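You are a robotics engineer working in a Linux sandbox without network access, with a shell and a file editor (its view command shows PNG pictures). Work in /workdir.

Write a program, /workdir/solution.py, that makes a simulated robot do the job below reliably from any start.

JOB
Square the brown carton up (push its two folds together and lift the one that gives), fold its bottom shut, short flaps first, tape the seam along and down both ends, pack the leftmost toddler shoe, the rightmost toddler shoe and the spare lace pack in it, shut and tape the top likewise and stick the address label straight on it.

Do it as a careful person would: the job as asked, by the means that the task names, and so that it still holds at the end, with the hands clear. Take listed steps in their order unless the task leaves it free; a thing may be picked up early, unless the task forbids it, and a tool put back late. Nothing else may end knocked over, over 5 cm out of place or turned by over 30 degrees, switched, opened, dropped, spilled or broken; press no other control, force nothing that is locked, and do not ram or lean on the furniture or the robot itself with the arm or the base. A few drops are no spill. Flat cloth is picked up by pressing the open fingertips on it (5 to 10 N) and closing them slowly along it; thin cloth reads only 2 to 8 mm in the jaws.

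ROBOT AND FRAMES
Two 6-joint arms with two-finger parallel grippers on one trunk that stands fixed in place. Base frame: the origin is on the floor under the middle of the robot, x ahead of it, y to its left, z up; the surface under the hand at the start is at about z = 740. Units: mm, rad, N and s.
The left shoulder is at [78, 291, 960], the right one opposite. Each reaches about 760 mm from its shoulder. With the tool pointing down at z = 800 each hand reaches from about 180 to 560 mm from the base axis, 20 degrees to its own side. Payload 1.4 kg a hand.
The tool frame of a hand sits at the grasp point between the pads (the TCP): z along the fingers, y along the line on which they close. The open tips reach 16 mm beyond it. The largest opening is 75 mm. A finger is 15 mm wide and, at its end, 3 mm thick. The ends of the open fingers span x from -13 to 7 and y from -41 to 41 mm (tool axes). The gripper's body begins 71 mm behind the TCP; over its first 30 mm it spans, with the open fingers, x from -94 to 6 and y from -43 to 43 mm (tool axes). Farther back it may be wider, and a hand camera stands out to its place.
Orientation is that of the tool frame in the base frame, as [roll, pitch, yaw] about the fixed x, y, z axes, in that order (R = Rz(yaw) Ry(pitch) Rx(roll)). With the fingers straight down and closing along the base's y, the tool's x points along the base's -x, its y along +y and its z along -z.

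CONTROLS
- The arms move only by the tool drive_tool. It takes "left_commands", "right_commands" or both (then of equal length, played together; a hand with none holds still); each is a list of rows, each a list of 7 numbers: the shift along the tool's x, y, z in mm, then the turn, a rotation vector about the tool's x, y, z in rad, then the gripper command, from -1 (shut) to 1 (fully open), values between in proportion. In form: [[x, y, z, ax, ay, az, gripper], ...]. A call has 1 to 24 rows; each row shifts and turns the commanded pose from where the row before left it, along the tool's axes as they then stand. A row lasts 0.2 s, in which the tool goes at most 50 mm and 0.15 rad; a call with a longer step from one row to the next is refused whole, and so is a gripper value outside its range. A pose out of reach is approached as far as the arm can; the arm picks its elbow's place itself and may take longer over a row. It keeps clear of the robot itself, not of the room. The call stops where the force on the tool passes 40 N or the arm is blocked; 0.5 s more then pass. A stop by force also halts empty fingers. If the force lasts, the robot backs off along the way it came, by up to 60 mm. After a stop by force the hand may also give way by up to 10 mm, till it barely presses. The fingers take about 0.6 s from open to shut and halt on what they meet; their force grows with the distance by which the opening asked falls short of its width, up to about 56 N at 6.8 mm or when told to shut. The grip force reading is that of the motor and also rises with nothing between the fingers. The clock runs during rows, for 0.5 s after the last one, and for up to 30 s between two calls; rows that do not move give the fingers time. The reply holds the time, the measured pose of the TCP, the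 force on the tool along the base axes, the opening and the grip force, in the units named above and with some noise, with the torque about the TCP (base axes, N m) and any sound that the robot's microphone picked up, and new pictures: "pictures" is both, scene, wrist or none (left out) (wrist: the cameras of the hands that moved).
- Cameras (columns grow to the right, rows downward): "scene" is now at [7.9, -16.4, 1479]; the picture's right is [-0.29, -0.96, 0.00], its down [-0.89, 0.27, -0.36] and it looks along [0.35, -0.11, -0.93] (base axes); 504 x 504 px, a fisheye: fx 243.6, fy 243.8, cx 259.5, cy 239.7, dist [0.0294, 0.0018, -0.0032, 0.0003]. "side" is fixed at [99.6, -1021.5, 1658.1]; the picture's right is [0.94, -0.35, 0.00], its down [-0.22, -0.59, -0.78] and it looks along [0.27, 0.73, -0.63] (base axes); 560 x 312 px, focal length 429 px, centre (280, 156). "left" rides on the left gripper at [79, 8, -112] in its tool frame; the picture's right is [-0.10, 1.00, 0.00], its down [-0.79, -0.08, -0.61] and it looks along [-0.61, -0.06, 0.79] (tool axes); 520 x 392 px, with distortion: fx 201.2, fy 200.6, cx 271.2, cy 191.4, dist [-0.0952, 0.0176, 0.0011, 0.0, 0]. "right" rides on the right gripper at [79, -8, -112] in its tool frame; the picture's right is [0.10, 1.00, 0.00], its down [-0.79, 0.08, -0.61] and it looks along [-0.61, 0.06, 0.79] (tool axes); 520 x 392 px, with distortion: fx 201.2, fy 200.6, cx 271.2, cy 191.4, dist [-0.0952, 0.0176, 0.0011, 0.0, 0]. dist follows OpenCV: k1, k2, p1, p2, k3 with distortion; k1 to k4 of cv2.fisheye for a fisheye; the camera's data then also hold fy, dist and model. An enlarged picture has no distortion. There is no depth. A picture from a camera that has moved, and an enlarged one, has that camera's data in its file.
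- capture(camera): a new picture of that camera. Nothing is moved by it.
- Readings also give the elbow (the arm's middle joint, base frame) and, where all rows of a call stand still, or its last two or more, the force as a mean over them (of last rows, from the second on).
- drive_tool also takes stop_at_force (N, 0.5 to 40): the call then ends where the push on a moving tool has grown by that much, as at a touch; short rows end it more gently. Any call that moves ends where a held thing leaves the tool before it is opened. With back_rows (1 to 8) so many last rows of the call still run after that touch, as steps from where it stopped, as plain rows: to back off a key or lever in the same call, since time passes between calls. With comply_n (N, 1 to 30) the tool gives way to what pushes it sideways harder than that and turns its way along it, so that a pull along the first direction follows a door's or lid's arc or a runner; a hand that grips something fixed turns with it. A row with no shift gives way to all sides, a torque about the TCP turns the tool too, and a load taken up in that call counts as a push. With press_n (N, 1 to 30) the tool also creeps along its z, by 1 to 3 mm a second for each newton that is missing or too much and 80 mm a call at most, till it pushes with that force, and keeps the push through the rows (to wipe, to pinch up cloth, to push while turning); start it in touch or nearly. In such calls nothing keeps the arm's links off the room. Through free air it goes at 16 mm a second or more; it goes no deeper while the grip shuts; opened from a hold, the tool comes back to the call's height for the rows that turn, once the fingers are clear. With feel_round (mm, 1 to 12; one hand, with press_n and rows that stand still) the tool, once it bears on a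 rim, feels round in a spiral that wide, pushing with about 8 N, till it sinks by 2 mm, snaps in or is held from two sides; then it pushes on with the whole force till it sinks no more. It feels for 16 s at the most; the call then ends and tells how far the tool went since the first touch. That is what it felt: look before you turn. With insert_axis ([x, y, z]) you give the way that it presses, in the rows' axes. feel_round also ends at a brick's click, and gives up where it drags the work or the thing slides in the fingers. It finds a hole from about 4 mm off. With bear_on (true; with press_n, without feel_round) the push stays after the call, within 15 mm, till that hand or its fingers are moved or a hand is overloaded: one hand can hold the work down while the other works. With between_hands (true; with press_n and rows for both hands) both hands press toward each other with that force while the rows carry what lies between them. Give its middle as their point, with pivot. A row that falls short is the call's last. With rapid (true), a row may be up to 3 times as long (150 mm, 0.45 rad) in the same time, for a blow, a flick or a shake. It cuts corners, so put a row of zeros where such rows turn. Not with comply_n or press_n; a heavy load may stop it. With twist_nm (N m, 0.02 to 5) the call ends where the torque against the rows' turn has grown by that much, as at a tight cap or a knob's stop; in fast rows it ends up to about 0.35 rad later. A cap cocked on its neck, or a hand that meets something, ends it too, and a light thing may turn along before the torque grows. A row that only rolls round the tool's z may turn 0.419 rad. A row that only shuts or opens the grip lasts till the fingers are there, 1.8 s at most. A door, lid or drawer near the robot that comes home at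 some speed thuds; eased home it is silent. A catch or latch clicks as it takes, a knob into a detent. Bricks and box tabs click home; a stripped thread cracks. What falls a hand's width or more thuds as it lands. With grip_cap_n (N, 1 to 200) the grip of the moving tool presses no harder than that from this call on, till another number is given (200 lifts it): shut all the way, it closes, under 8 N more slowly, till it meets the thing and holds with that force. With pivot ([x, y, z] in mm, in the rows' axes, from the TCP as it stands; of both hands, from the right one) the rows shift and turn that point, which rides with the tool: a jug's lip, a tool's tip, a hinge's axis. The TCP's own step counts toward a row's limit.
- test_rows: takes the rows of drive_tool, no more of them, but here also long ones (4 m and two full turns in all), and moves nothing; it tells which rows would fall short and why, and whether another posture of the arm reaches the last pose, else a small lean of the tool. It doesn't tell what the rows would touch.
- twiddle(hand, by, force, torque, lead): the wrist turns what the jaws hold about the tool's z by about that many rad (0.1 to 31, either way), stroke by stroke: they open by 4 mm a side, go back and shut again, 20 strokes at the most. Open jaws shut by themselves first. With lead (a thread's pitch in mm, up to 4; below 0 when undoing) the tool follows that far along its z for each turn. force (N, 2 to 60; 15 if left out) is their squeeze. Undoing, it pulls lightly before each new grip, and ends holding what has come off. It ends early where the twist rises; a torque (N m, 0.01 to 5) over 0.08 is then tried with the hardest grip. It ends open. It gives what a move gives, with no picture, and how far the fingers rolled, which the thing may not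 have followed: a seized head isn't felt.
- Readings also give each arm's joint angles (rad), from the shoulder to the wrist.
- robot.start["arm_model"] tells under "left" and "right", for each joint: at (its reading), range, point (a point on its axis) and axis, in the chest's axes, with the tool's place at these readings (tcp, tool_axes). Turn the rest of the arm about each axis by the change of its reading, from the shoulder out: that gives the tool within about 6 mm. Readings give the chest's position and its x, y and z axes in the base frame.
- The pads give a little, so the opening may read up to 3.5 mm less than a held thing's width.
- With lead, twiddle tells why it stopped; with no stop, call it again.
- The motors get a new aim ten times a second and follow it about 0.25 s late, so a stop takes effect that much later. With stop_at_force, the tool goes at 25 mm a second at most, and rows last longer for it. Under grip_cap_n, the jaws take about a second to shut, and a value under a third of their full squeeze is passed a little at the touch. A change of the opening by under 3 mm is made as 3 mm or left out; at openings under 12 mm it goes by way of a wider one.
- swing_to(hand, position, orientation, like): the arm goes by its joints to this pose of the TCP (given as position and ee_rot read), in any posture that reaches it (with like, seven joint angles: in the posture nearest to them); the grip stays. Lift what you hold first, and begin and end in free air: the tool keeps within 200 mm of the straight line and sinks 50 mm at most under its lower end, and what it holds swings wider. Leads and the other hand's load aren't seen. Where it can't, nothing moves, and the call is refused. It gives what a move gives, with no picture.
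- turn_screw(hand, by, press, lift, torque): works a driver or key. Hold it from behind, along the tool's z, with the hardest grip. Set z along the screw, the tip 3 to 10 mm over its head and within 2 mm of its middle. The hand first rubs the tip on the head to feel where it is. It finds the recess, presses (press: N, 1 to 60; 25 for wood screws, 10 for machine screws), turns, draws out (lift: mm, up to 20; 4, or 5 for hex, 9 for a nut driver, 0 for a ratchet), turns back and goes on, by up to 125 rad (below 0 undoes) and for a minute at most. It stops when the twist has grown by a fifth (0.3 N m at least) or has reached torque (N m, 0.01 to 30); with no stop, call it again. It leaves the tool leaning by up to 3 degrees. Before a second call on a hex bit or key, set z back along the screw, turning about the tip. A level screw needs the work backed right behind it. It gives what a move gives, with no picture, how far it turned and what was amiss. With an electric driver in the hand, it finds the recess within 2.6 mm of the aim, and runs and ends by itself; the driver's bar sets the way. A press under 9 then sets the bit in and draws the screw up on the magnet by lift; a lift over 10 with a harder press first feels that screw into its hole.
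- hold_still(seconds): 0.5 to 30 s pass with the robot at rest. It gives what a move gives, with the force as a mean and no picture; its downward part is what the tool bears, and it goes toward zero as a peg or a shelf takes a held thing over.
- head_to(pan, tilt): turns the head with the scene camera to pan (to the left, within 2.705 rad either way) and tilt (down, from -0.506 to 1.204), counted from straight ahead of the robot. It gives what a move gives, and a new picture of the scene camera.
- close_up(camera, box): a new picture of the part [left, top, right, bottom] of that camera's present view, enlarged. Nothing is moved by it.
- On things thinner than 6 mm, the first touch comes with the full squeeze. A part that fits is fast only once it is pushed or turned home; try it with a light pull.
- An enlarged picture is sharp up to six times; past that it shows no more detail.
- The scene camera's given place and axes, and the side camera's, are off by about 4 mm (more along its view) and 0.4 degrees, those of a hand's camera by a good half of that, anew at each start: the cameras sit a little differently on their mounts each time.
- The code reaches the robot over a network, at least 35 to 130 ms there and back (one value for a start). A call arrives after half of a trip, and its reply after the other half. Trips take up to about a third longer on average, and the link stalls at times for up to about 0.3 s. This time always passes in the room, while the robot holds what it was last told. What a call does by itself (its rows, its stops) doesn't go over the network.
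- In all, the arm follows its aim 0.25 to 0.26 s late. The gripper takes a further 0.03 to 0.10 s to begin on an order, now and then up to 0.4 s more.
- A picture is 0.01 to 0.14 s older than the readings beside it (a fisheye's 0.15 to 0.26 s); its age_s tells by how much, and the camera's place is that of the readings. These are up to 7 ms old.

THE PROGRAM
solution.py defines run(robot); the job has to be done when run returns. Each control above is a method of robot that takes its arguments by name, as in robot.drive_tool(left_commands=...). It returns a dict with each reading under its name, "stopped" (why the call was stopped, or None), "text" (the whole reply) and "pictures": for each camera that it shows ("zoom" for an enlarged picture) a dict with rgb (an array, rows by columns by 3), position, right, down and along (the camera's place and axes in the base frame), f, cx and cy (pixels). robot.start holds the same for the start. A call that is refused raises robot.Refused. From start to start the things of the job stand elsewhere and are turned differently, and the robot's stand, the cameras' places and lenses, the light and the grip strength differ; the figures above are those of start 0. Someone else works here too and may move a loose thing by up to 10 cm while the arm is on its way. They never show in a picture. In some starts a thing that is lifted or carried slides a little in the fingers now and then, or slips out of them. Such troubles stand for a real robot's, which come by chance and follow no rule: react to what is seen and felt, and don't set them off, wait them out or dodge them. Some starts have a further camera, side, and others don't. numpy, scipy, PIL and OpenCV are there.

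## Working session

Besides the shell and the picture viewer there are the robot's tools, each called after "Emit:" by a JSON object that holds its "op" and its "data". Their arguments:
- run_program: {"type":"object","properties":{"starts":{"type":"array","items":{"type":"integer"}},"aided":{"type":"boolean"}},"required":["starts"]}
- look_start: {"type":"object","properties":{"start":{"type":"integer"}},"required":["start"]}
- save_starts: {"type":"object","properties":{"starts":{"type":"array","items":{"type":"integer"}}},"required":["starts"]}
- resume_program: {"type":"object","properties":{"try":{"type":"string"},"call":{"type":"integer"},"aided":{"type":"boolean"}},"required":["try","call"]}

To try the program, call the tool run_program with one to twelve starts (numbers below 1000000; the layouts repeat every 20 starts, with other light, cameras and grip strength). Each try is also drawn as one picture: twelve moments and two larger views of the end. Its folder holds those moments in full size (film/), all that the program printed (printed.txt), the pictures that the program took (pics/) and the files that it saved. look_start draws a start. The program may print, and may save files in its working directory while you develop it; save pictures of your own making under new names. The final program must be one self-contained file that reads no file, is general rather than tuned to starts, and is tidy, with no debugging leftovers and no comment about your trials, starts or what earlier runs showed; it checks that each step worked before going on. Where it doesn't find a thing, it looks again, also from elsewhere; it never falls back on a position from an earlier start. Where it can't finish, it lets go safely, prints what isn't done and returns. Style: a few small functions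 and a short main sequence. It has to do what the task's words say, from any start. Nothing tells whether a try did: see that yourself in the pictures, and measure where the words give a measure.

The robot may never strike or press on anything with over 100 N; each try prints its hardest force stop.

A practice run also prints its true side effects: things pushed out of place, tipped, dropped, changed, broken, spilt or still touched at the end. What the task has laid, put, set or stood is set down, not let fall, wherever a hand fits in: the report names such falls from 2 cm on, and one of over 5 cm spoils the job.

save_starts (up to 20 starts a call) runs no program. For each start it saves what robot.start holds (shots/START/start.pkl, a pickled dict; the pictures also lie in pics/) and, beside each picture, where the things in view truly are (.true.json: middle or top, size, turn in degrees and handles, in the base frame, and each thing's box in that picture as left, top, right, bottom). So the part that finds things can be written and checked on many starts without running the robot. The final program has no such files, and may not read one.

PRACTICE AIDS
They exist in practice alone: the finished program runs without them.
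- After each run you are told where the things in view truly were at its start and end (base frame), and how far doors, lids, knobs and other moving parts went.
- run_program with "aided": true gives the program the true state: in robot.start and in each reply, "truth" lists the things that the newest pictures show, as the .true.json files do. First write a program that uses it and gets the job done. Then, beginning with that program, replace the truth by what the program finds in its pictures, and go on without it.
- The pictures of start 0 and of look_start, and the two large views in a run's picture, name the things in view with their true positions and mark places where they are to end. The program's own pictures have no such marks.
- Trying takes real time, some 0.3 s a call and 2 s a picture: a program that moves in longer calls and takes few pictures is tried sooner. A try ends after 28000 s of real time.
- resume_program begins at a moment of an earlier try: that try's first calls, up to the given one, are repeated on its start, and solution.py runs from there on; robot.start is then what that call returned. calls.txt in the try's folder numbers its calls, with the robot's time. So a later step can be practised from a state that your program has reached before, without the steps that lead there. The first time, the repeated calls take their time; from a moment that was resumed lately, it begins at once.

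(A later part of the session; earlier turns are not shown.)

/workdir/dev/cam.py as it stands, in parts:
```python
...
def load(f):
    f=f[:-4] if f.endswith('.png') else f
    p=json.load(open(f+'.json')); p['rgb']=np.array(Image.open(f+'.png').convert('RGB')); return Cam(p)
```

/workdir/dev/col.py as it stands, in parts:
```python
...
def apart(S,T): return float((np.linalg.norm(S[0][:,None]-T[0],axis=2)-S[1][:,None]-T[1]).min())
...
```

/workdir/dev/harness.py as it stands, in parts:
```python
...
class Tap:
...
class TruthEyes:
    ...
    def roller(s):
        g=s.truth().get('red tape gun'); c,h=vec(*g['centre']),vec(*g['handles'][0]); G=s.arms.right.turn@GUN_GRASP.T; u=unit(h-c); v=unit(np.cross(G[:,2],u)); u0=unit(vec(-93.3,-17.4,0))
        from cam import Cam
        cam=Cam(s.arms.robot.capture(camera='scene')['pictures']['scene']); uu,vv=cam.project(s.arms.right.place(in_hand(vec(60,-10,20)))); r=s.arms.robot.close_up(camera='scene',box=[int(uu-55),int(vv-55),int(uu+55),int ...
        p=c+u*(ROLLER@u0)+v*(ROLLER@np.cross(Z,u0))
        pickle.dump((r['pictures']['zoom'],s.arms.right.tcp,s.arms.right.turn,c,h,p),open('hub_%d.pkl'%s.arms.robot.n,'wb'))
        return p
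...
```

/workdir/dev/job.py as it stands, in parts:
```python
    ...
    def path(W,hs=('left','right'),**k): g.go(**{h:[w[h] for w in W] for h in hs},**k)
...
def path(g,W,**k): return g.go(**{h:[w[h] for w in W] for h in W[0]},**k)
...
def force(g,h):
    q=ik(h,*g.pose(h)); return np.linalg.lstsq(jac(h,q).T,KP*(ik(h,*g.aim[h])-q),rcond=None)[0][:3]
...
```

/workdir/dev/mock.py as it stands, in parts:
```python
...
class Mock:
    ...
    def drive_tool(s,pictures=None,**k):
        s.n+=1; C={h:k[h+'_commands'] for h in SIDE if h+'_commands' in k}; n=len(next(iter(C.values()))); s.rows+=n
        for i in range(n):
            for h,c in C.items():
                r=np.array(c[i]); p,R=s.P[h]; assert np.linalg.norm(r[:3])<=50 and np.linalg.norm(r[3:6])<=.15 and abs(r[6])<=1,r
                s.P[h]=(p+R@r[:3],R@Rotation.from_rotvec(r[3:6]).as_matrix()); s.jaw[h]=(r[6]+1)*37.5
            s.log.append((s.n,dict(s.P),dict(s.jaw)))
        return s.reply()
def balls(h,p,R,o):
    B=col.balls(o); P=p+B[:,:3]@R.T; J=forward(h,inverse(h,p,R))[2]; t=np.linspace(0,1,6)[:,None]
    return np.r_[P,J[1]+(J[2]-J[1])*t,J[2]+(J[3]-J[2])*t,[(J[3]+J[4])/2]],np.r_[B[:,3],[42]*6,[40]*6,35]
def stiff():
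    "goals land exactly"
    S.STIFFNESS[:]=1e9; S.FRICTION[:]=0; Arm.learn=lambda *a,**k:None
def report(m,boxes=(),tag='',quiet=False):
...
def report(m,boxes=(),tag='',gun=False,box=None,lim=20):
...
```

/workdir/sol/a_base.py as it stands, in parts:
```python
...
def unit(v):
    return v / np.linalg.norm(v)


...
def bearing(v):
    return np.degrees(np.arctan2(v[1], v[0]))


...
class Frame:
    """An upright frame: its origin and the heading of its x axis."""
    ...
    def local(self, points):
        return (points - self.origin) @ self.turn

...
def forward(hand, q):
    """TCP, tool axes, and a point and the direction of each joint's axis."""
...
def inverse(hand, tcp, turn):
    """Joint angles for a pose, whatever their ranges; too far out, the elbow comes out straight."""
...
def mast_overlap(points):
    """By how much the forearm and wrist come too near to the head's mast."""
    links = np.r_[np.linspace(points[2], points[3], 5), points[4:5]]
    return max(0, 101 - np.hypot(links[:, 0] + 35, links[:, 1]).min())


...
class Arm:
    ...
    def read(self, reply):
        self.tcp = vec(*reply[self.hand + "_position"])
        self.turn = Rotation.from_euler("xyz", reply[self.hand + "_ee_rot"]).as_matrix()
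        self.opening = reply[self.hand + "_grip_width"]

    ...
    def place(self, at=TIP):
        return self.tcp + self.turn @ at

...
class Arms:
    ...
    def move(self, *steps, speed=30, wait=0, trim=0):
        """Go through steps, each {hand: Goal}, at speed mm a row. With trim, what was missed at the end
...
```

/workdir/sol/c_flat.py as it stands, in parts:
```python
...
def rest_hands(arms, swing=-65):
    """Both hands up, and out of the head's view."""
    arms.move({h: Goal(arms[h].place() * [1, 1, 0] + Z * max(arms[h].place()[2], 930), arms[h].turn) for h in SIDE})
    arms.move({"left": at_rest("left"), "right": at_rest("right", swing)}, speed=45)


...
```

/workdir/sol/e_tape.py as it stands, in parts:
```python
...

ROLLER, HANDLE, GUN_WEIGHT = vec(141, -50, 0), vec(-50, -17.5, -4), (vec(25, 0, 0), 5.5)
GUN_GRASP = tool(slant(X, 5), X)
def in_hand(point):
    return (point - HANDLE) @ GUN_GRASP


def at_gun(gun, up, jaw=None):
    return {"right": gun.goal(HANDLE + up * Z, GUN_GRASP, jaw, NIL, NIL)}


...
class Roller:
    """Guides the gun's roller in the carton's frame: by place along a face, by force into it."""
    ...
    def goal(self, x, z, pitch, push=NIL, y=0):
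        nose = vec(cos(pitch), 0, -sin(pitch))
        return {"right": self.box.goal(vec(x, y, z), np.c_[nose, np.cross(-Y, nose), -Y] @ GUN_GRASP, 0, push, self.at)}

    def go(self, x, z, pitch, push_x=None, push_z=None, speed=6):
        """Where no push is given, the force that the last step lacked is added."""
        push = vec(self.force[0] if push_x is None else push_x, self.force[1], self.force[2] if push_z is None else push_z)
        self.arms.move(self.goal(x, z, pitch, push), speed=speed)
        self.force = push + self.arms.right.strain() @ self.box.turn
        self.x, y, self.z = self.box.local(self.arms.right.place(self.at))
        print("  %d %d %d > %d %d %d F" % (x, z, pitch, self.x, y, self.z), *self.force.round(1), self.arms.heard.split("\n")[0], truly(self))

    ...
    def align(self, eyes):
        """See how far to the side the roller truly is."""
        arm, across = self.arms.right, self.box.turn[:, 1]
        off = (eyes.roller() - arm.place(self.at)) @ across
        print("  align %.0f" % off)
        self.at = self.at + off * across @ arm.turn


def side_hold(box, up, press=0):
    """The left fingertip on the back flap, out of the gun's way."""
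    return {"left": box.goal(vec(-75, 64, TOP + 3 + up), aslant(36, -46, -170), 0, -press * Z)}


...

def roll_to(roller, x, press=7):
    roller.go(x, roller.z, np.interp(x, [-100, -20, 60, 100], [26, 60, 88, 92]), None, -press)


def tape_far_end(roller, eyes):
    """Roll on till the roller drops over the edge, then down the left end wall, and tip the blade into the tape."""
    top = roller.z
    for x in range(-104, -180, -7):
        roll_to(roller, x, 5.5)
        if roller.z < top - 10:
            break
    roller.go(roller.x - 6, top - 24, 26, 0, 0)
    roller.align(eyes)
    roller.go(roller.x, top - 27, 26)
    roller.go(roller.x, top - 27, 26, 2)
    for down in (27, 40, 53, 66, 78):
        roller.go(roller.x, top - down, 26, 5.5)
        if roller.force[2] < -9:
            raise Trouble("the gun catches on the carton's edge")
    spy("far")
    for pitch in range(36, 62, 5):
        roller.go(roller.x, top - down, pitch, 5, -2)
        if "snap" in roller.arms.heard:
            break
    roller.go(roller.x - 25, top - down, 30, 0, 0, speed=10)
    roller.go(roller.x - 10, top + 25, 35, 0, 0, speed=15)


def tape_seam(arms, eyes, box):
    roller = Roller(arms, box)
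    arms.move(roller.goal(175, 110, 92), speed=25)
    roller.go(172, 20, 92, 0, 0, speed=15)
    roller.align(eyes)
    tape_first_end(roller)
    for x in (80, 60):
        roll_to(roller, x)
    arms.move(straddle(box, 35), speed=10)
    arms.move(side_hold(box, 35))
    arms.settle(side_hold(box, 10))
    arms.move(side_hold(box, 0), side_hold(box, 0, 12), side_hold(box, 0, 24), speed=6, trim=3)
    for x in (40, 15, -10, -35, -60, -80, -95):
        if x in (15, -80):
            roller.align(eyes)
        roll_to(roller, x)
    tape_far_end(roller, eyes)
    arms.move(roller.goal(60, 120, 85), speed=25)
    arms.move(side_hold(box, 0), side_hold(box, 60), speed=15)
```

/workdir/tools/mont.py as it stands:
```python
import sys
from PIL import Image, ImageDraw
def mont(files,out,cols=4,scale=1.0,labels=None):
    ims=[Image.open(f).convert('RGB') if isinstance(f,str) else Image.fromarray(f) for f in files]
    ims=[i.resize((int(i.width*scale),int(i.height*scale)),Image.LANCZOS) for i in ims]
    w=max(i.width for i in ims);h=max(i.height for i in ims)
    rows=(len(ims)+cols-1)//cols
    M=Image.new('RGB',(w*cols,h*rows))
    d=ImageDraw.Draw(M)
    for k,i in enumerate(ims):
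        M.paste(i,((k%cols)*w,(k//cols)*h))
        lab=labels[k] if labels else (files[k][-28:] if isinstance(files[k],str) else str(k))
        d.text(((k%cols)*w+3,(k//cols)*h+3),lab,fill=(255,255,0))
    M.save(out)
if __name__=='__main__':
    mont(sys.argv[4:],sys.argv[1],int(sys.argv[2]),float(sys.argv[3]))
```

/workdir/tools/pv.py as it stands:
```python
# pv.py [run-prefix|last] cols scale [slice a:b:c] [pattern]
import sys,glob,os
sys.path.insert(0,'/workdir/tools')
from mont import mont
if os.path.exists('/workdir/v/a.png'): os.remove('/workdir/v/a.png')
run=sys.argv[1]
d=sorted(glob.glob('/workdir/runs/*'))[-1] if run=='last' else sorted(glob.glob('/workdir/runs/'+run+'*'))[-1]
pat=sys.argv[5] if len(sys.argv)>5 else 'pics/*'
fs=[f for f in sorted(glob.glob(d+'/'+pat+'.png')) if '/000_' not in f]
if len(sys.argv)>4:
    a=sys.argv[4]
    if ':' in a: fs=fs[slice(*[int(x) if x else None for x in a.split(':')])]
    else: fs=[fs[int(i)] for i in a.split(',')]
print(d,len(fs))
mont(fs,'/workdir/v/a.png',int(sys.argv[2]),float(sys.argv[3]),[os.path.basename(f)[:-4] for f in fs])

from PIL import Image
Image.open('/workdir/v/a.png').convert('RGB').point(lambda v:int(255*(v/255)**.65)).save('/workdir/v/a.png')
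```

View /workdir/v/a.png

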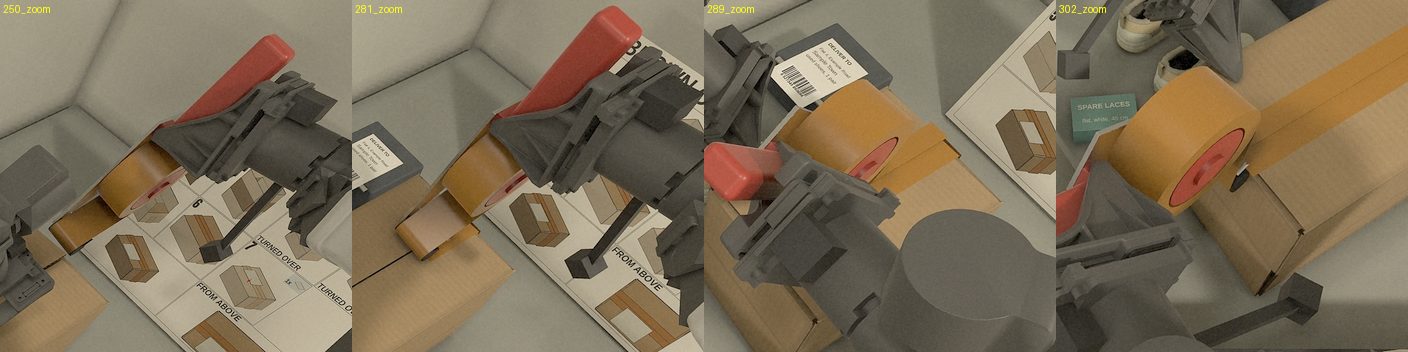

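```bash
cd /workdir && ls runs/072_start8 runs/073_start8; cat > /tmp/t.py <<'E'
import sys; sys.path.insert(0,'/workdir/dev')
from mock import *
for f in sorted(glob.glob('/workdir/runs/072_start8/hub_*.pkl')):
    p,tcp,turn,c,h,r=pickle.load(open(f,'rb')); q=inverse('right',tcp,turn); J=forward('right',q)[2]
    print(tcp,np.round(q*100),'ov',mast_overlap(J),'mast',col.apart(balls('right',tcp,turn,20),col.MAST),'tool z',bearing(turn[:,2]),turn[2,2]*57, 'nose',bearing(r-h)); print(J[2:5].round())
E
python /tmp/t.py; grep -n "MAST\|PLATE" dev/col.py | head
```

```text
runs/072_start8:
calls.txt
film
film.png
hub_209.pkl
hub_238.pkl
hub_246.pkl
hub_259.pkl
pics
printed.txt
solution.py

runs/073_start8:
calls.txt
film
film.png
pics
printed.txt
solution.py
[ 502.5 -395.4 1093.8] [-54.   8. 198. -33.  45. -15.] ov 0 mast 268.57206615290454 tool z 33.39735108510797 -3.971384834245227 nose 96.11418558429
[[  95. -321. 1223.]
 [ 304. -447. 1161.]
 [ 366. -485. 1149.]]
[ 405.9 -282.7 1126. ] [-31. -52. 232. -12.  70. -25.] ov 0 mast 205.19814999149997 tool z 32.76286205450684 -4.297429991516147 nose 78.27501108127777
[[ -45. -267. 1190.]
 [ 195. -343. 1191.]
 [ 265. -365. 1182.]]
[ 288.2 -101.4 1104.8] [113. -76. 256. -12. 219. -77.] ov 0 mast 166.6187746574242 tool z 29.092077478002132 -4.553995435598781 nose -47.198976811638
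[[  -9. -447. 1151.]
 [  98. -219. 1155.]
 [ 130. -152. 1148.]]
[ 216.6    4.2 1051. ] [159. -22. 252. -55. 264. -93.] ov 1.2850046820699674 mast 42.91530002356795 tool z 29.665224874350876 -4.843732191908412 nose -47.53620402164669
[[  61. -338. 1217.]
 [  56. -116. 1099.]
 [  55.  -43. 1086.]]
28:PLATE=(V(45,0,835),np.eye(3),V(115,430,25))
33:MAST=(np.array([(-35,0,z) for z in range(860,1450,40)],float),np.full(15,20.))
```

```bash
cd /workdir && ls runs/072_start8/film; python - <<'E'
from PIL import Image
import glob
a=Image.open(sorted(glob.glob('runs/073_start8/pics/*side.png'))[-1]).convert('RGB'); print(a.size)
a=a.crop((120,20,340,220)).resize((660,600),Image.LANCZOS)
b=Image.open('runs/073_start8/pics/311_zoom.png').convert('RGB').crop((200,40,480,330)).rotate(180).resize((580,600),Image.LANCZOS)
m=Image.new('RGB',(1240,600)); m.paste(a,(0,0)); m.paste(b,(660,0)); m.point(lambda v:int(255*(v/255)**.65)).save('v/a.png')
E
```

```text
00_272s.png
01_282s.png
02_282s.png
03_298s.png
04_314s.png
05_325s.png
06_325s.png
07_336s.png
08_337s.png
09_348s.png
10_349s.png
11_356s.png
(560, 312)
```

View /workdir/v/a.png

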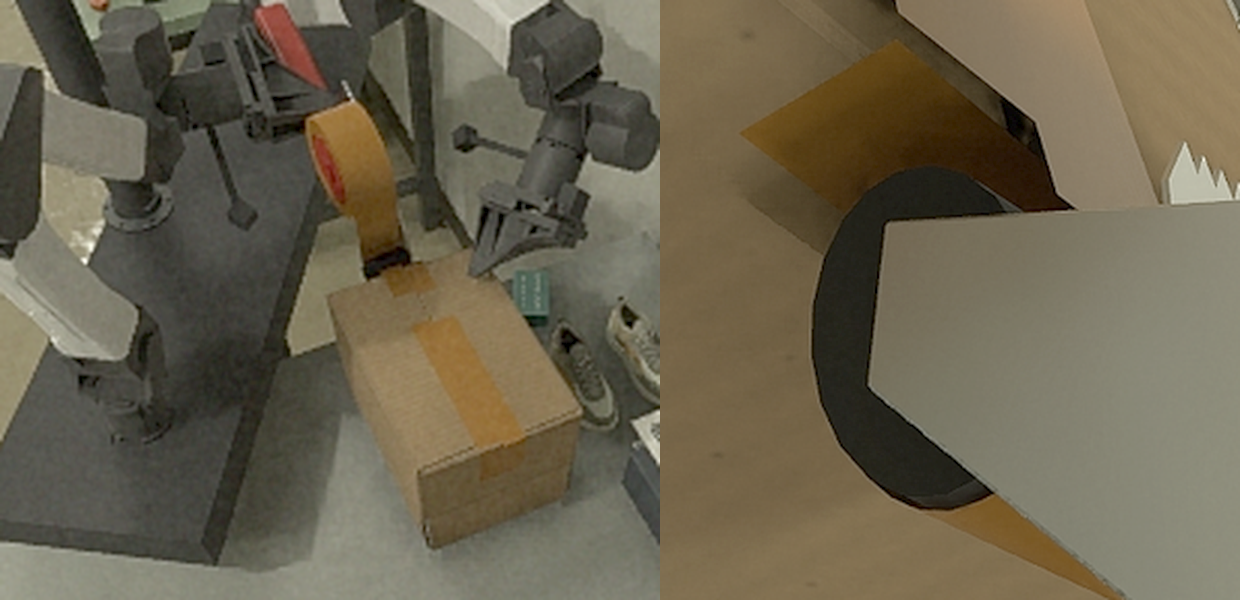

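```bash
cd /workdir && cat > solution.py <<'E'
import sys; sys.path.insert(0,'/workdir/dev')
from harness import *
def run(robot):
    tap=Tap(robot); arms=Arms(tap); box=Frame(383,-220,876,-57); A=arms.right; at=in_hand(ROLLER)+vec(0,0,29)
    def mv(d):
        r=tap.drive_tool(right_commands=[[*(A.turn.T@box.turn@vec(*d)/3),0,0,0,-1]]*3,pictures='none'); A.read(r)
        g=[t for t in tap.capture(camera='scene')['truth'] if 'gun' in t['name']][0]
        c,h=vec(*g['centre']),vec(*g['handles'][0]); G=A.turn@GUN_GRASP.T; u=unit(h-c); v=unit(np.cross(G[:,2],u)); u0=unit(vec(-93.3,-17.4,0)); p=c+u*(ROLLER@u0)+v*(ROLLER@np.cross(Z,u0))
        print(d,box.local(A.place(at)),'true',box.local(p),'pitch %.0f'%(np.degrees(np.arcsin(u[2]))+10.6),r['right_ft_force'],np.round(100*np.array(r['right_joint angles'])))
    for d in((0,0,0.1),(-25,0,0),(-25,0,0),(-25,0,0),(-15,0,0),(0,0,-20),(0,0,-20)): mv(d)
E
```

```text
(no output)
```

Emit:
{"op": "resume_program", "data": {"try": "072_start8", "call": 263, "aided": true}}

```text
start 8: the program ran to its end; ended at 365 s after 14 calls; force stops 0; side effects: shoe carton back bottom is still touched; parcel gun is still touched; picture: runs/074_start8/film.png
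truly, at the start (base frame, mm): toddler shoe middle [606.0, -82.0, 771.0], turned -146.0 degrees; brown carton inside top [330.0, -186.0, 828.0], turned -149.0 degrees; toddler shoe middle [529.0, -128.0, 771.0], turned -152.0 degrees; spare lace pack middle [454.0, -3.0, 754.0], turned -85.0 degrees; address label middle [647.0, -244.0, 815.0], turned -149.0 degrees; brown carton back wall middle [208.0, -313.0, 752.0], turned to 178.0 degrees (shut 90.0, open 0.0); brown carton left wall middle [383.0, -206.0, 749.0], turned to 2.0 degrees (shut 90.0, open 0.0); brown carton front top flap middle [402.0, -304.0, 742.0], turned to 0.0 degrees (shut 90.0, open 0.0); brown carton front bottom flap middle [304.0, -144.0, 742.0], turned to 0.0 degrees (shut 90.0, open 0.0); brown carton back top flap middle [257.0, -393.0, 752.0], turned to 0.0 degrees (shut 90.0, open 0.0); brown carton back bottom flap middle [160.0, -233.0, 752.0], turned to 0.0 degrees (shut 90.0, open 0.0); brown carton left top flap middle [430.0, -283.0, 749.0], turned to 0.0 degrees (shut 90.0, open 0.0); brown carton left bottom flap middle [337.0, -129.0, 749.0], turned to 0.0 degrees (shut 90.0, open 0.0); label feeder middle [660.0, -266.0, 777.0], turned -149.0 degrees; carton leaflet middle [504.0, -634.0, 873.0], turned -149.0 degrees; red tape gun middle [59.0, -609.0, 769.0], turned 31.0 degrees
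truly, at the end (base frame, mm): brown carton middle [305.0, -267.0, 876.0], turned -57.0 degrees; toddler shoe middle [606.0, -82.0, 771.0], turned -146.0 degrees; brown carton inside top [378.0, -220.0, 921.0], turned -57.0 degrees; toddler shoe middle [529.0, -128.0, 771.0], turned -152.0 degrees; spare lace pack middle [454.0, -3.0, 754.0], turned -85.0 degrees; address label middle [647.0, -244.0, 815.0], turned -149.0 degrees; red tape gun middle [209.0, 10.0, 969.0], turned -61.0 degrees; brown carton left bottom flap middle [336.0, -158.0, 923.0], turned to 90.5 degrees (shut 90.0, open 0.0); brown carton back bottom flap middle [418.0, -202.0, 927.0], turned to 89.9 degrees (shut 90.0, open 0.0); brown carton left wall middle [314.0, -121.0, 876.0], turned to 87.7 degrees (shut 90.0, open 0.0); brown carton back wall middle [454.0, -179.0, 876.0], turned to 92.3 degrees (shut 90.0, open 0.0); brown carton front bottom flap middle [341.0, -244.0, 927.0], turned to 90.2 degrees (shut 90.0, open 0.0); brown carton left top flap middle [314.0, -121.0, 786.0], turned to 0.0 degrees (shut 90.0, open 0.0); brown carton right bottom flap middle [424.0, -288.0, 922.0], turned to 91.9 degrees (shut 90.0, open 0.0); brown carton back top flap middle [456.0, -178.0, 783.0], turned to -2.6 degrees (shut 90.0, open 0.0); brown carton right wall middle [446.0, -325.0, 876.0], turned to 87.7 degrees (shut 90.0, open 0.0)
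truly, parts that move: brown carton back wall turns from 90 (shut) to 0 (open) degrees: 178 at the start, 92.3 to 178 on the way, 92.3 at the end; brown carton left wall turns from 90 (shut) to 0 (open) degrees: 2 at the start, 2 to 87.8 on the way, 87.7 at the end; brown carton front top flap turns from 90 (shut) to 0 (open) degrees: 0 at the start, 0 to 0 on the way, 0 at the end; brown carton front bottom flap turns from 90 (shut) to 0 (open) degrees: 0 at the start, 0 to 90.3 on the way, 90.2 at the end; brown carton back top flap turns from 90 (shut) to 0 (open) degrees: 0 at the start, -2.6 to 0 on the way, -2.6 at the end; brown carton back bottom flap turns from 90 (shut) to 0 (open) degrees: 0 at the start, 0 to 89.9 on the way, 89.9 at the end; brown carton left top flap turns from 90 (shut) to 0 (open) degrees: 0 at the start, 0 to 0 on the way, 0 at the end; brown carton left bottom flap turns from 90 (shut) to 0 (open) degrees: 0 at the start, 0 to 90.5 on the way, 90.5 at the end
(0, 0, 0.1) [-120.9    4.3   48.3] true [-137.7  -12.3   42.9] pitch 30 [-5.2, 6.9, 4.5] [161. -22.   0. 260. -71. 265. -99.]
(-25, 0, 0) [-121.8    1.    46.7] true [-137.8  -15.7   40.1] pitch 24 [1.4, -2.9, 0.7] [ 163.  -10.    0.  256.  -70.  268. -102.]
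(-25, 0, 0) [-121.9  -17.7   36.3] true [-137.8  -32.2   27.6] pitch 23 [3.1, -3.6, -3.3] [165.  -0.   0. 250. -63. 279. -95.]
(-25, 0, 0) [-143.8  -20.1   37.3] true [-157.9  -35.8   30.2] pitch 21 [2.8, -4.5, -3.2] [169.   8.   0. 241. -58. 283. -91.]
(-15, 0, 0) [-158.1  -18.6   36.3] true [-172.1  -33.7   30.2] pitch 21 [1.3, -5.4, -3.2] [170.  13.   0. 235. -55. 285. -90.]
(0, 0, -20) [-160.7  -17.4   21.3] true [-175.5  -33.2   14.8] pitch 22 [0.1, 0.0, -0.9] [170.  18.   0. 237. -62. 285. -90.]
(0, 0, -20) [-161.2  -17.4    1.1] true [-175.4  -33.9   -5. ] pitch 21 [-1.1, 0.1, -0.2] [170.  24.   0. 239. -71. 285. -89.]
```

```bash
cd /workdir
python - <<'E'
s=open('sol/e_tape.py').read()
s=s.replace("(vec(25, 0, 0), 5.5)","(vec(25, 0, 0), 4.6)")
s=s.replace("def roll_to(roller, x, press=7):","def roll_to(roller, x, press=8):").replace("[-100, -20, 60, 100], [26, 60, 88, 92]","[-110, -20, 60, 100], [22, 60, 88, 92]")
a=s.index("    roller.go(roller.x - 6, top - 24"); b=s.index("        if roller.force[2] < -9")
s=s[:a]+'''    roller.go(roller.x - 10, top - 28, 18, 0, 0)
    spy("edge")
    roller.align(eyes)
    roller.go(roller.x - 3, top - 36, 18)
    roller.go(roller.x, top - 36, 18, 2)
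    for down in (36, 50, 64, 78):
        roller.go(roller.x, top - down, 18, 5.5)
'''+s[b:]
s=s.replace("range(36, 62, 5)","range(30, 62, 5)").replace("for x in (40, 15, -10, -35, -60, -80, -95):\n        if x in (15, -80):","for x in range(45, -91, -15):\n        if x in (15, -75):")
open('sol/e_tape.py','w').write(s)
E
cp dev/exp072.py solution.py
```

```text
(no output)
```

Emit:
{"op": "resume_program", "data": {"try": "065_start8", "call": 202, "aided": true}}

```text
start 8: the program crashed; ended at 436 s after 125 calls; force stops 1, the hardest at 62 N; side effects: none; picture: runs/075_start8/film.png
truly, at the start (base frame, mm): toddler shoe middle [606.0, -82.0, 771.0], turned -146.0 degrees; brown carton inside top [330.0, -186.0, 828.0], turned -149.0 degrees; toddler shoe middle [529.0, -128.0, 771.0], turned -152.0 degrees; spare lace pack middle [454.0, -3.0, 754.0], turned -85.0 degrees; address label middle [647.0, -244.0, 815.0], turned -149.0 degrees; brown carton back wall middle [208.0, -313.0, 752.0], turned to 178.0 degrees (shut 90.0, open 0.0); brown carton left wall middle [383.0, -206.0, 749.0], turned to 2.0 degrees (shut 90.0, open 0.0); brown carton front top flap middle [402.0, -304.0, 742.0], turned to 0.0 degrees (shut 90.0, open 0.0); brown carton front bottom flap middle [304.0, -144.0, 742.0], turned to 0.0 degrees (shut 90.0, open 0.0); brown carton back top flap middle [257.0, -393.0, 752.0], turned to 0.0 degrees (shut 90.0, open 0.0); brown carton back bottom flap middle [160.0, -233.0, 752.0], turned to 0.0 degrees (shut 90.0, open 0.0); brown carton left top flap middle [430.0, -283.0, 749.0], turned to 0.0 degrees (shut 90.0, open 0.0); brown carton left bottom flap middle [337.0, -129.0, 749.0], turned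 to 0.0 degrees (shut 90.0, open 0.0); label feeder middle [660.0, -266.0, 777.0], turned -149.0 degrees; carton leaflet middle [504.0, -634.0, 873.0], turned -149.0 degrees; red tape gun middle [59.0, -609.0, 769.0], turned 31.0 degrees
truly, at the end (base frame, mm): brown carton middle [307.0, -168.0, 792.0], turned 131.0 degrees; toddler shoe middle [606.0, -82.0, 771.0], turned -146.0 degrees; brown carton inside top [373.0, -111.0, 748.0], turned 131.0 degrees; toddler shoe middle [536.0, -123.0, 771.0], turned -146.0 degrees; spare lace pack middle [454.0, -3.0, 754.0], turned -85.0 degrees; address label middle [647.0, -244.0, 815.0], turned -149.0 degrees; brown carton front top flap middle [308.0, -168.0, 886.0], turned to 1.3 degrees (shut 90.0, open 0.0); brown carton back wall middle [434.0, -50.0, 793.0], turned to 92.2 degrees (shut 90.0, open 0.0); brown carton back top flap middle [433.0, -50.0, 887.0], turned to 1.3 degrees (shut 90.0, open 0.0); brown carton back bottom flap middle [402.0, -78.0, 742.0], turned to 89.9 degrees (shut 90.0, open 0.0); brown carton front bottom flap middle [340.0, -140.0, 742.0], turned to 90.1 degrees (shut 90.0, open 0.0); brown carton right wall middle [291.0, -17.0, 793.0], turned to 87.8 degrees (shut 90.0, open 0.0); brown carton right top flap middle [290.0, -17.0, 882.0], turned to -0.1 degrees (shut 90.0, open 0.0); brown carton right bottom flap middle [320.0, -48.0, 746.0], turned to 89.8 degrees (shut 90.0, open 0.0); brown carton left bottom flap middle [421.0, -169.0, 746.0], turned to 89.8 degrees (shut 90.0, open 0.0); brown carton left top flap middle [450.0, -200.0, 882.0], turned to 1.1 degrees (shut 90.0, open 0.0)
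truly, parts that move: brown carton back wall turns from 90 (shut) to 0 (open) degrees: 178 at the start, 92.2 to 178 on the way, 92.2 at the end; brown carton left wall turns from 90 (shut) to 0 (open) degrees: 2 at the start, 2 to 87.8 on the way, 87.8 at the end; brown carton front top flap turns from 90 (shut) to 0 (open) degrees: 0 at the start, 0 to 5.7 on the way, 1.3 at the end; brown carton front bottom flap turns from 90 (shut) to 0 (open) degrees: 0 at the start, 0 to 90.3 on the way, 90.1 at the end; brown carton back top flap turns from 90 (shut) to 0 (open) degrees: 0 at the start, 0 to 1.3 on the way, 1.3 at the end; brown carton back bottom flap turns from 90 (shut) to 0 (open) degrees: 0 at the start, 0 to 89.9 on the way, 89.9 at the end; brown carton left top flap turns from 90 (shut) to 0 (open) degrees: 0 at the start, 0 to 1.1 on the way, 1.1 at the end; brown carton left bottom flap turns from 90 (shut) to 0 (open) degrees: 0 at the start, 0 to 90.5 on the way, 89.8 at the end
 -3.4  rip 
  -152 -12 18 > -152 0 -12 F 5.4 -0.2 -3.2  
  -152 -12 30 > -150 1 -11 F 3.8 -2.1 -1.5  
  -150 -12 35 > -151 -1 -11 F 5.9 -0.4 -2.9  
  -151 -12 40 > -151 1 -10 F 4.9 -0.7 -2.5  
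  -151 -12 45 > -152 0 -11 F 5.9 1.3 -3.2  
   ! 273 heard: snap
  -152 -12 50 > -154 4 -5 F 4.9 1.1 -3.5  snap 
  -179 -12 30 > -179 1 -9 F -0.0 0.7 -0.6  
  -189 90 35 > -188 1 93 F -0.5 -0.6 -0.4  
   box (379,-122,876,-51) fbf=90 lbf=90 lw=88 rbf=91
== taped: call 291
grip phi 0 c [-1.  1.  2.] b [ 2. 57.  2.] [ 39.  85. -40.] [ 42. -88. -34.] [ 4.  1. -1.] [-2. -1. -2.]
== grip: call 298
880 phi 9 c [-9.  1. 18.] b [ 3. 57.  0.] [ 40.  86. -31.] [ 45. -87. -21.] [ 6. -1. 11.] [-1. -2. -1.]
915 phi 25 c [-13.   2.  37.] b [ 2. 57.  0.] [ 41.  86. -28.] [ 48. -87. -21.] [ 6. -0. 11.] [-1. -2. -1.]
950 phi 115 c [31. -2. -4.] b [-1. 57.  0.] [ 64.  88. -34.] [ 67. -86. -38.] [ 6. -1.  8.] [ 0. -3. -2.]
965 phi 110 c [30.  0. -2.] b [-2. 57.  1.] [ 77.  88. -38.] [ 86. -86. -39.] [3. 0. 8.] [-2. -3. -4.]
935 phi 109 c [31.  0. -4.] b [-0. 57.  0.] [ 68.  88. -33.] [ 57. -87. -28.] [ 1.  2. -9.] [-2. -3. -3.]
925 phi 118 c [10.  0. -5.] b [-0. 57.  0.] [ 51.  87. -23.] [ 48. -87. -29.] [ 4. -0.  1.] [-3. -1. -5.]
912 phi 129 c [-13.   0. -10.] b [-1. 57.  0.] [ 43.  87. -22.] [ 40. -87. -26.] [3. 0. 1.] [-4. -1. -5.]
890 phi 140 c [-37.   0. -20.] b [-1. 57. -1.] [ 27.  86. -22.] [ 23. -87. -25.] [ 5. -1.  3.] [-3. -2. -3.]
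860 phi 158 c [-21.   3. -42.] b [-6. 57. -1.] [ 26.  86. -22.] [ 33. -87. -16.] [ 4. -1. -2.] [-4. -2. -4.]
   ! 327 stops so far: 1, the hardest at 62 N stopped in row 4 (right hand): the force on the tool passed its limit at 62 N (the readings are from after the st
Traceback (most recent call last):
  File "solution.py", line 26, in run
    arms.move(axle(box,x,z,7),speed=10,wait=1); st(z)
    ~~~~~~~~~^^^^^^^^^^^^^^^^^^^^^^^^^^^^^^^^^
  File "/workdir/sol/a_base.py", line 291, in move
    self.drive(rows)
    ~~~~~~~~~~^^^^^^
  File "/workdir/sol/a_base.py", line 267, in drive
    raise Trouble(reply["stopped"] or "an arm fell short")
S.Trouble: stopped in row 4 (right hand): the force on the tool passed its limit at 62 N (the readings are from after the stop) (hand on the robot's body); the commanded pose is now the measured one
```

```bash
cd /workdir && sed -n 18,52p runs/075_start8/printed.txt | cut -c1-80; python tools/pv.py 075 3 0.75 4,5 'pics/*zoom*'; cp v/a.png v/b.png; python tools/pv.py 075 4 0.5 4:8 'film/*'; python - <<'E'
from PIL import Image
a,b=Image.open('v/a.png'),Image.open('v/b.png'); m=Image.new('RGB',(max(a.width,b.width),a.height+b.height)); m.paste(a,(0,0)); m.paste(b,(0,a.height)); m.save('v/a.png')
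E
```

```text
  115 45 92 > 112 -1 46 F -0.4 0.7 -7.9  rip 
  80 65 90 > 86 0 66 F -0.9 1.7 -8.5  
  60 66 88 > 61 1 67 F -0.9 0.7 -7.7  rip 
  45 67 82 > 44 1 69 F -0.7 -0.3 -7.9  
  30 69 77 > 30 0 71 F -0.6 0.1 -8.6  rip 
  align 0
  15 71 72 > 16 1 73 F -0.8 -0.3 -7.9  rip 
  0 73 67 > 0 0 74 F -0.7 0.5 -8.6  
  -15 74 61 > -11 0 75 F -0.9 0.6 -8.1  rip 
  -30 75 55 > -27 0 74 F -1.4 -0.0 -7.5  
  -45 74 49 > -44 -1 70 F -2.0 -1.1 -6.8  rip 
  -60 70 43 > -57 -2 69 F -2.1 -0.7 -7.9  
  align -0
  -75 69 36 > -76 0 67 F -1.9 -0.8 -7.8  rip 
  -90 67 30 > -94 1 65 F -1.1 -0.1 -7.9  rip 
  -104 65 24 > -106 0 65 F -0.3 0.6 -5.8  rip 
  -111 65 22 > -109 1 64 F -1.5 -0.9 -4.8  
  -118 64 22 > -118 0 63 F -1.3 -0.6 -5.4  rip 
  -125 63 22 > -125 0 63 F -0.8 -0.0 -5.6  
  -132 63 22 > -133 1 63 F -0.9 -0.4 -5.3  
  -139 63 22 > -151 2 49 F -0.0 -0.1 -2.6  
  -161 37 18 > -157 -1 41 F -0.4 -0.2 -0.5  
  align 11
  -160 29 18 > -161 0 30 F -0.1 0.0 -0.8  
  -161 29 18 > -155 -1 30 F 1.1 -0.6 -0.5  
  -155 29 18 > -151 -3 28 F 5.7 0.7 -0.5  rip 
  -151 15 18 > -151 2 23 F 5.8 0.6 -2.5  
  -151 1 18 > -152 2 5 F 5.5 0.2 -3.4  rip 
  -152 -12 18 > -152 0 -12 F 5.4 -0.2 -3.2  
  -152 -12 30 > -150 1 -11 F 3.8 -2.1 -1.5  
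  -150 -12 35 > -151 -1 -11 F 5.9 -0.4 -2.9  
  -151 -12 40 > -151 1 -10 F 4.9 -0.7 -2.5  
  -151 -12 45 > -152 0 -11 F 5.9 1.3 -3.2  
   ! 273 heard: snap
  -152 -12 50 > -154 4 -5 F 4.9 1.1 -3.5  snap 
/workdir/runs/075_start8 2
/workdir/runs/075_start8 4
```

View /workdir/v/a.png

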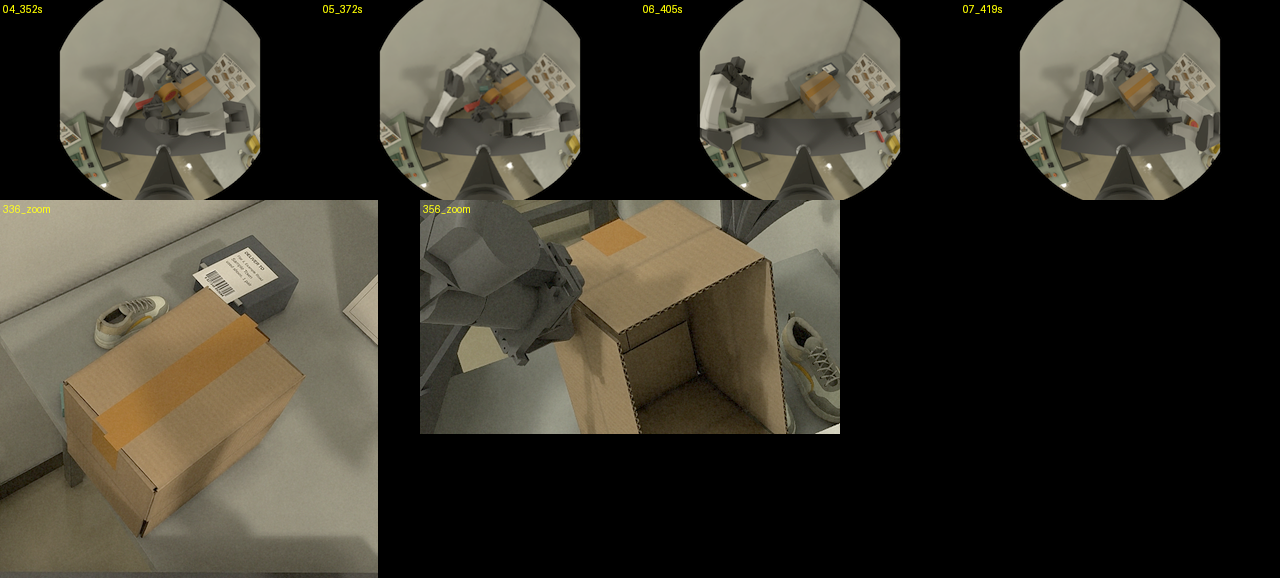

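```bash
cd /workdir
sed -n 1,45p dev/col.py; cat > /tmp/t.py <<'E'
import sys; sys.path.insert(0,'/workdir/dev')
from mock import *
stiff(); m=Mock(); arms=Arms(m); box=Frame(383,-220,876,-57); r=Roller(arms,box); gun=Frame(59,-609,769,31)
arms.move({**r.goal(-189,90,35),**side_hold(box,0)}); B=[('box',(383,-220,-57),(248,178,191))]; m.log=[]
arms.move(r.goal(60,120,85),speed=25); report(m,B,'back',gun=True,lim=40)
arms.move(side_hold(box,60)); m.log=[]
arms.move(at_gun(gun,170)); report(m,B,'gun',gun=True,lim=40)
rest_hands(arms); report(m,B,'rest',lim=40)
E
python /tmp/t.py
```

```text
from rig import *
def balls(o=0):
    B=[]
    for z,x,r in((13,-3,3),(5,2,4),(5,-12,4),(-10,0,6),(-10,-25,6),(-30,-3,9),(-30,-25,9),(-30,-43,9),(-55,-7,13),(-55,-35,13),(-55,-62,13)):
        B+=[(x,s*min(o/2+r*.7,43-r),z,r) for s in(1,-1)]
    B+=[(x,y,-86,15) for x in(-9,-32,-56,-79) for y in(-28,0,28)]
    B+=[(x,y,z,6) for x in(0,-44,-88) for y in(-38,38) for z in(-77,-96)]
    B+=[(-44,0,-125,32),(-44,0,-166,38),(79,0,-114,22),(45,0,-120,8),(15,0,-125,8)]
    return np.array(B,float)
def spheres(h,p,R,o=0,arm=True):
    B=balls(o); P=p+B[:,:3]@R.T; r=B[:,3]; q=ik(h,p,R)
    if arm and q is not None:
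        J=fk(h,q,True)[2]; t=np.linspace(0,1,6)[:,None]
        P=np.r_[P,J[1]+(J[2]-J[1])*t,J[2]+(J[3]-J[2])*t,[(J[3]+J[4])/2]]; r=np.r_[r,[42]*6,[40]*6,35]
    return P,r
def gap(S,box):
    c,A,half=box; d=np.abs((S[0]-c)@A)-half
    return float((np.linalg.norm(np.maximum(d,0),axis=1)+np.minimum(d.max(1),0)-S[1]).min())
def apart(S,T): return float((np.linalg.norm(S[0][:,None]-T[0],axis=2)-S[1][:,None]-T[1]).min())
def flapbox(c,a,side,ang):
    "flap on top of a standing carton with wall centre c; side: outward unit vector"
    short=abs(side@a)>.7; H=c+side*(120 if short else 85)+Z*(46.6 if short else 51); k=np.radians(ang)
    d=Z*np.cos(k)-side*np.sin(k); n=side*np.cos(k)+Z*np.sin(k)
    return H+d*43+n*1.75,np.c_[d,n,np.cross(d,n)],V(43,1.75,82 if short else 118)
def wallbox(c,a,side):
    short=abs(side@a)>.7
    return c+side*(121.75 if short else 86.75),np.c_[Z,side,np.cross(Z,side)],V(46.6 if short else 51,1.75,88 if short else 123)
PLATE=(V(45,0,835),np.eye(3),V(115,430,25))
def gun_spheres(roller,G):
    B=np.array([(x,-17.5,0,14) for x in range(-145,-20,25)]+[(35+30*np.cos(t),10+30*np.sin(t),0,30) for t in np.arange(6)*1.047]+[(100,-35,0,26),(141,-50,15,12),(141,-50,-15,12)],float)
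    return roller+(B[:,:3]-V(141,-50,0))@G.T,B[:,3]
def join(*S): return np.concatenate([s[0] for s in S]),np.concatenate([s[1] for s in S])
MAST=(np.array([(-35,0,z) for z in range(860,1450,40)],float),np.full(15,20.))
back hands -51@0 ql 27@0 gun-left -30@0 mast 32@0 l-box -2@0 g-box 3@0
gun ql 20@0 qr 36@1 g-box 8@0
rest ql 20@0 qr 25@1
```

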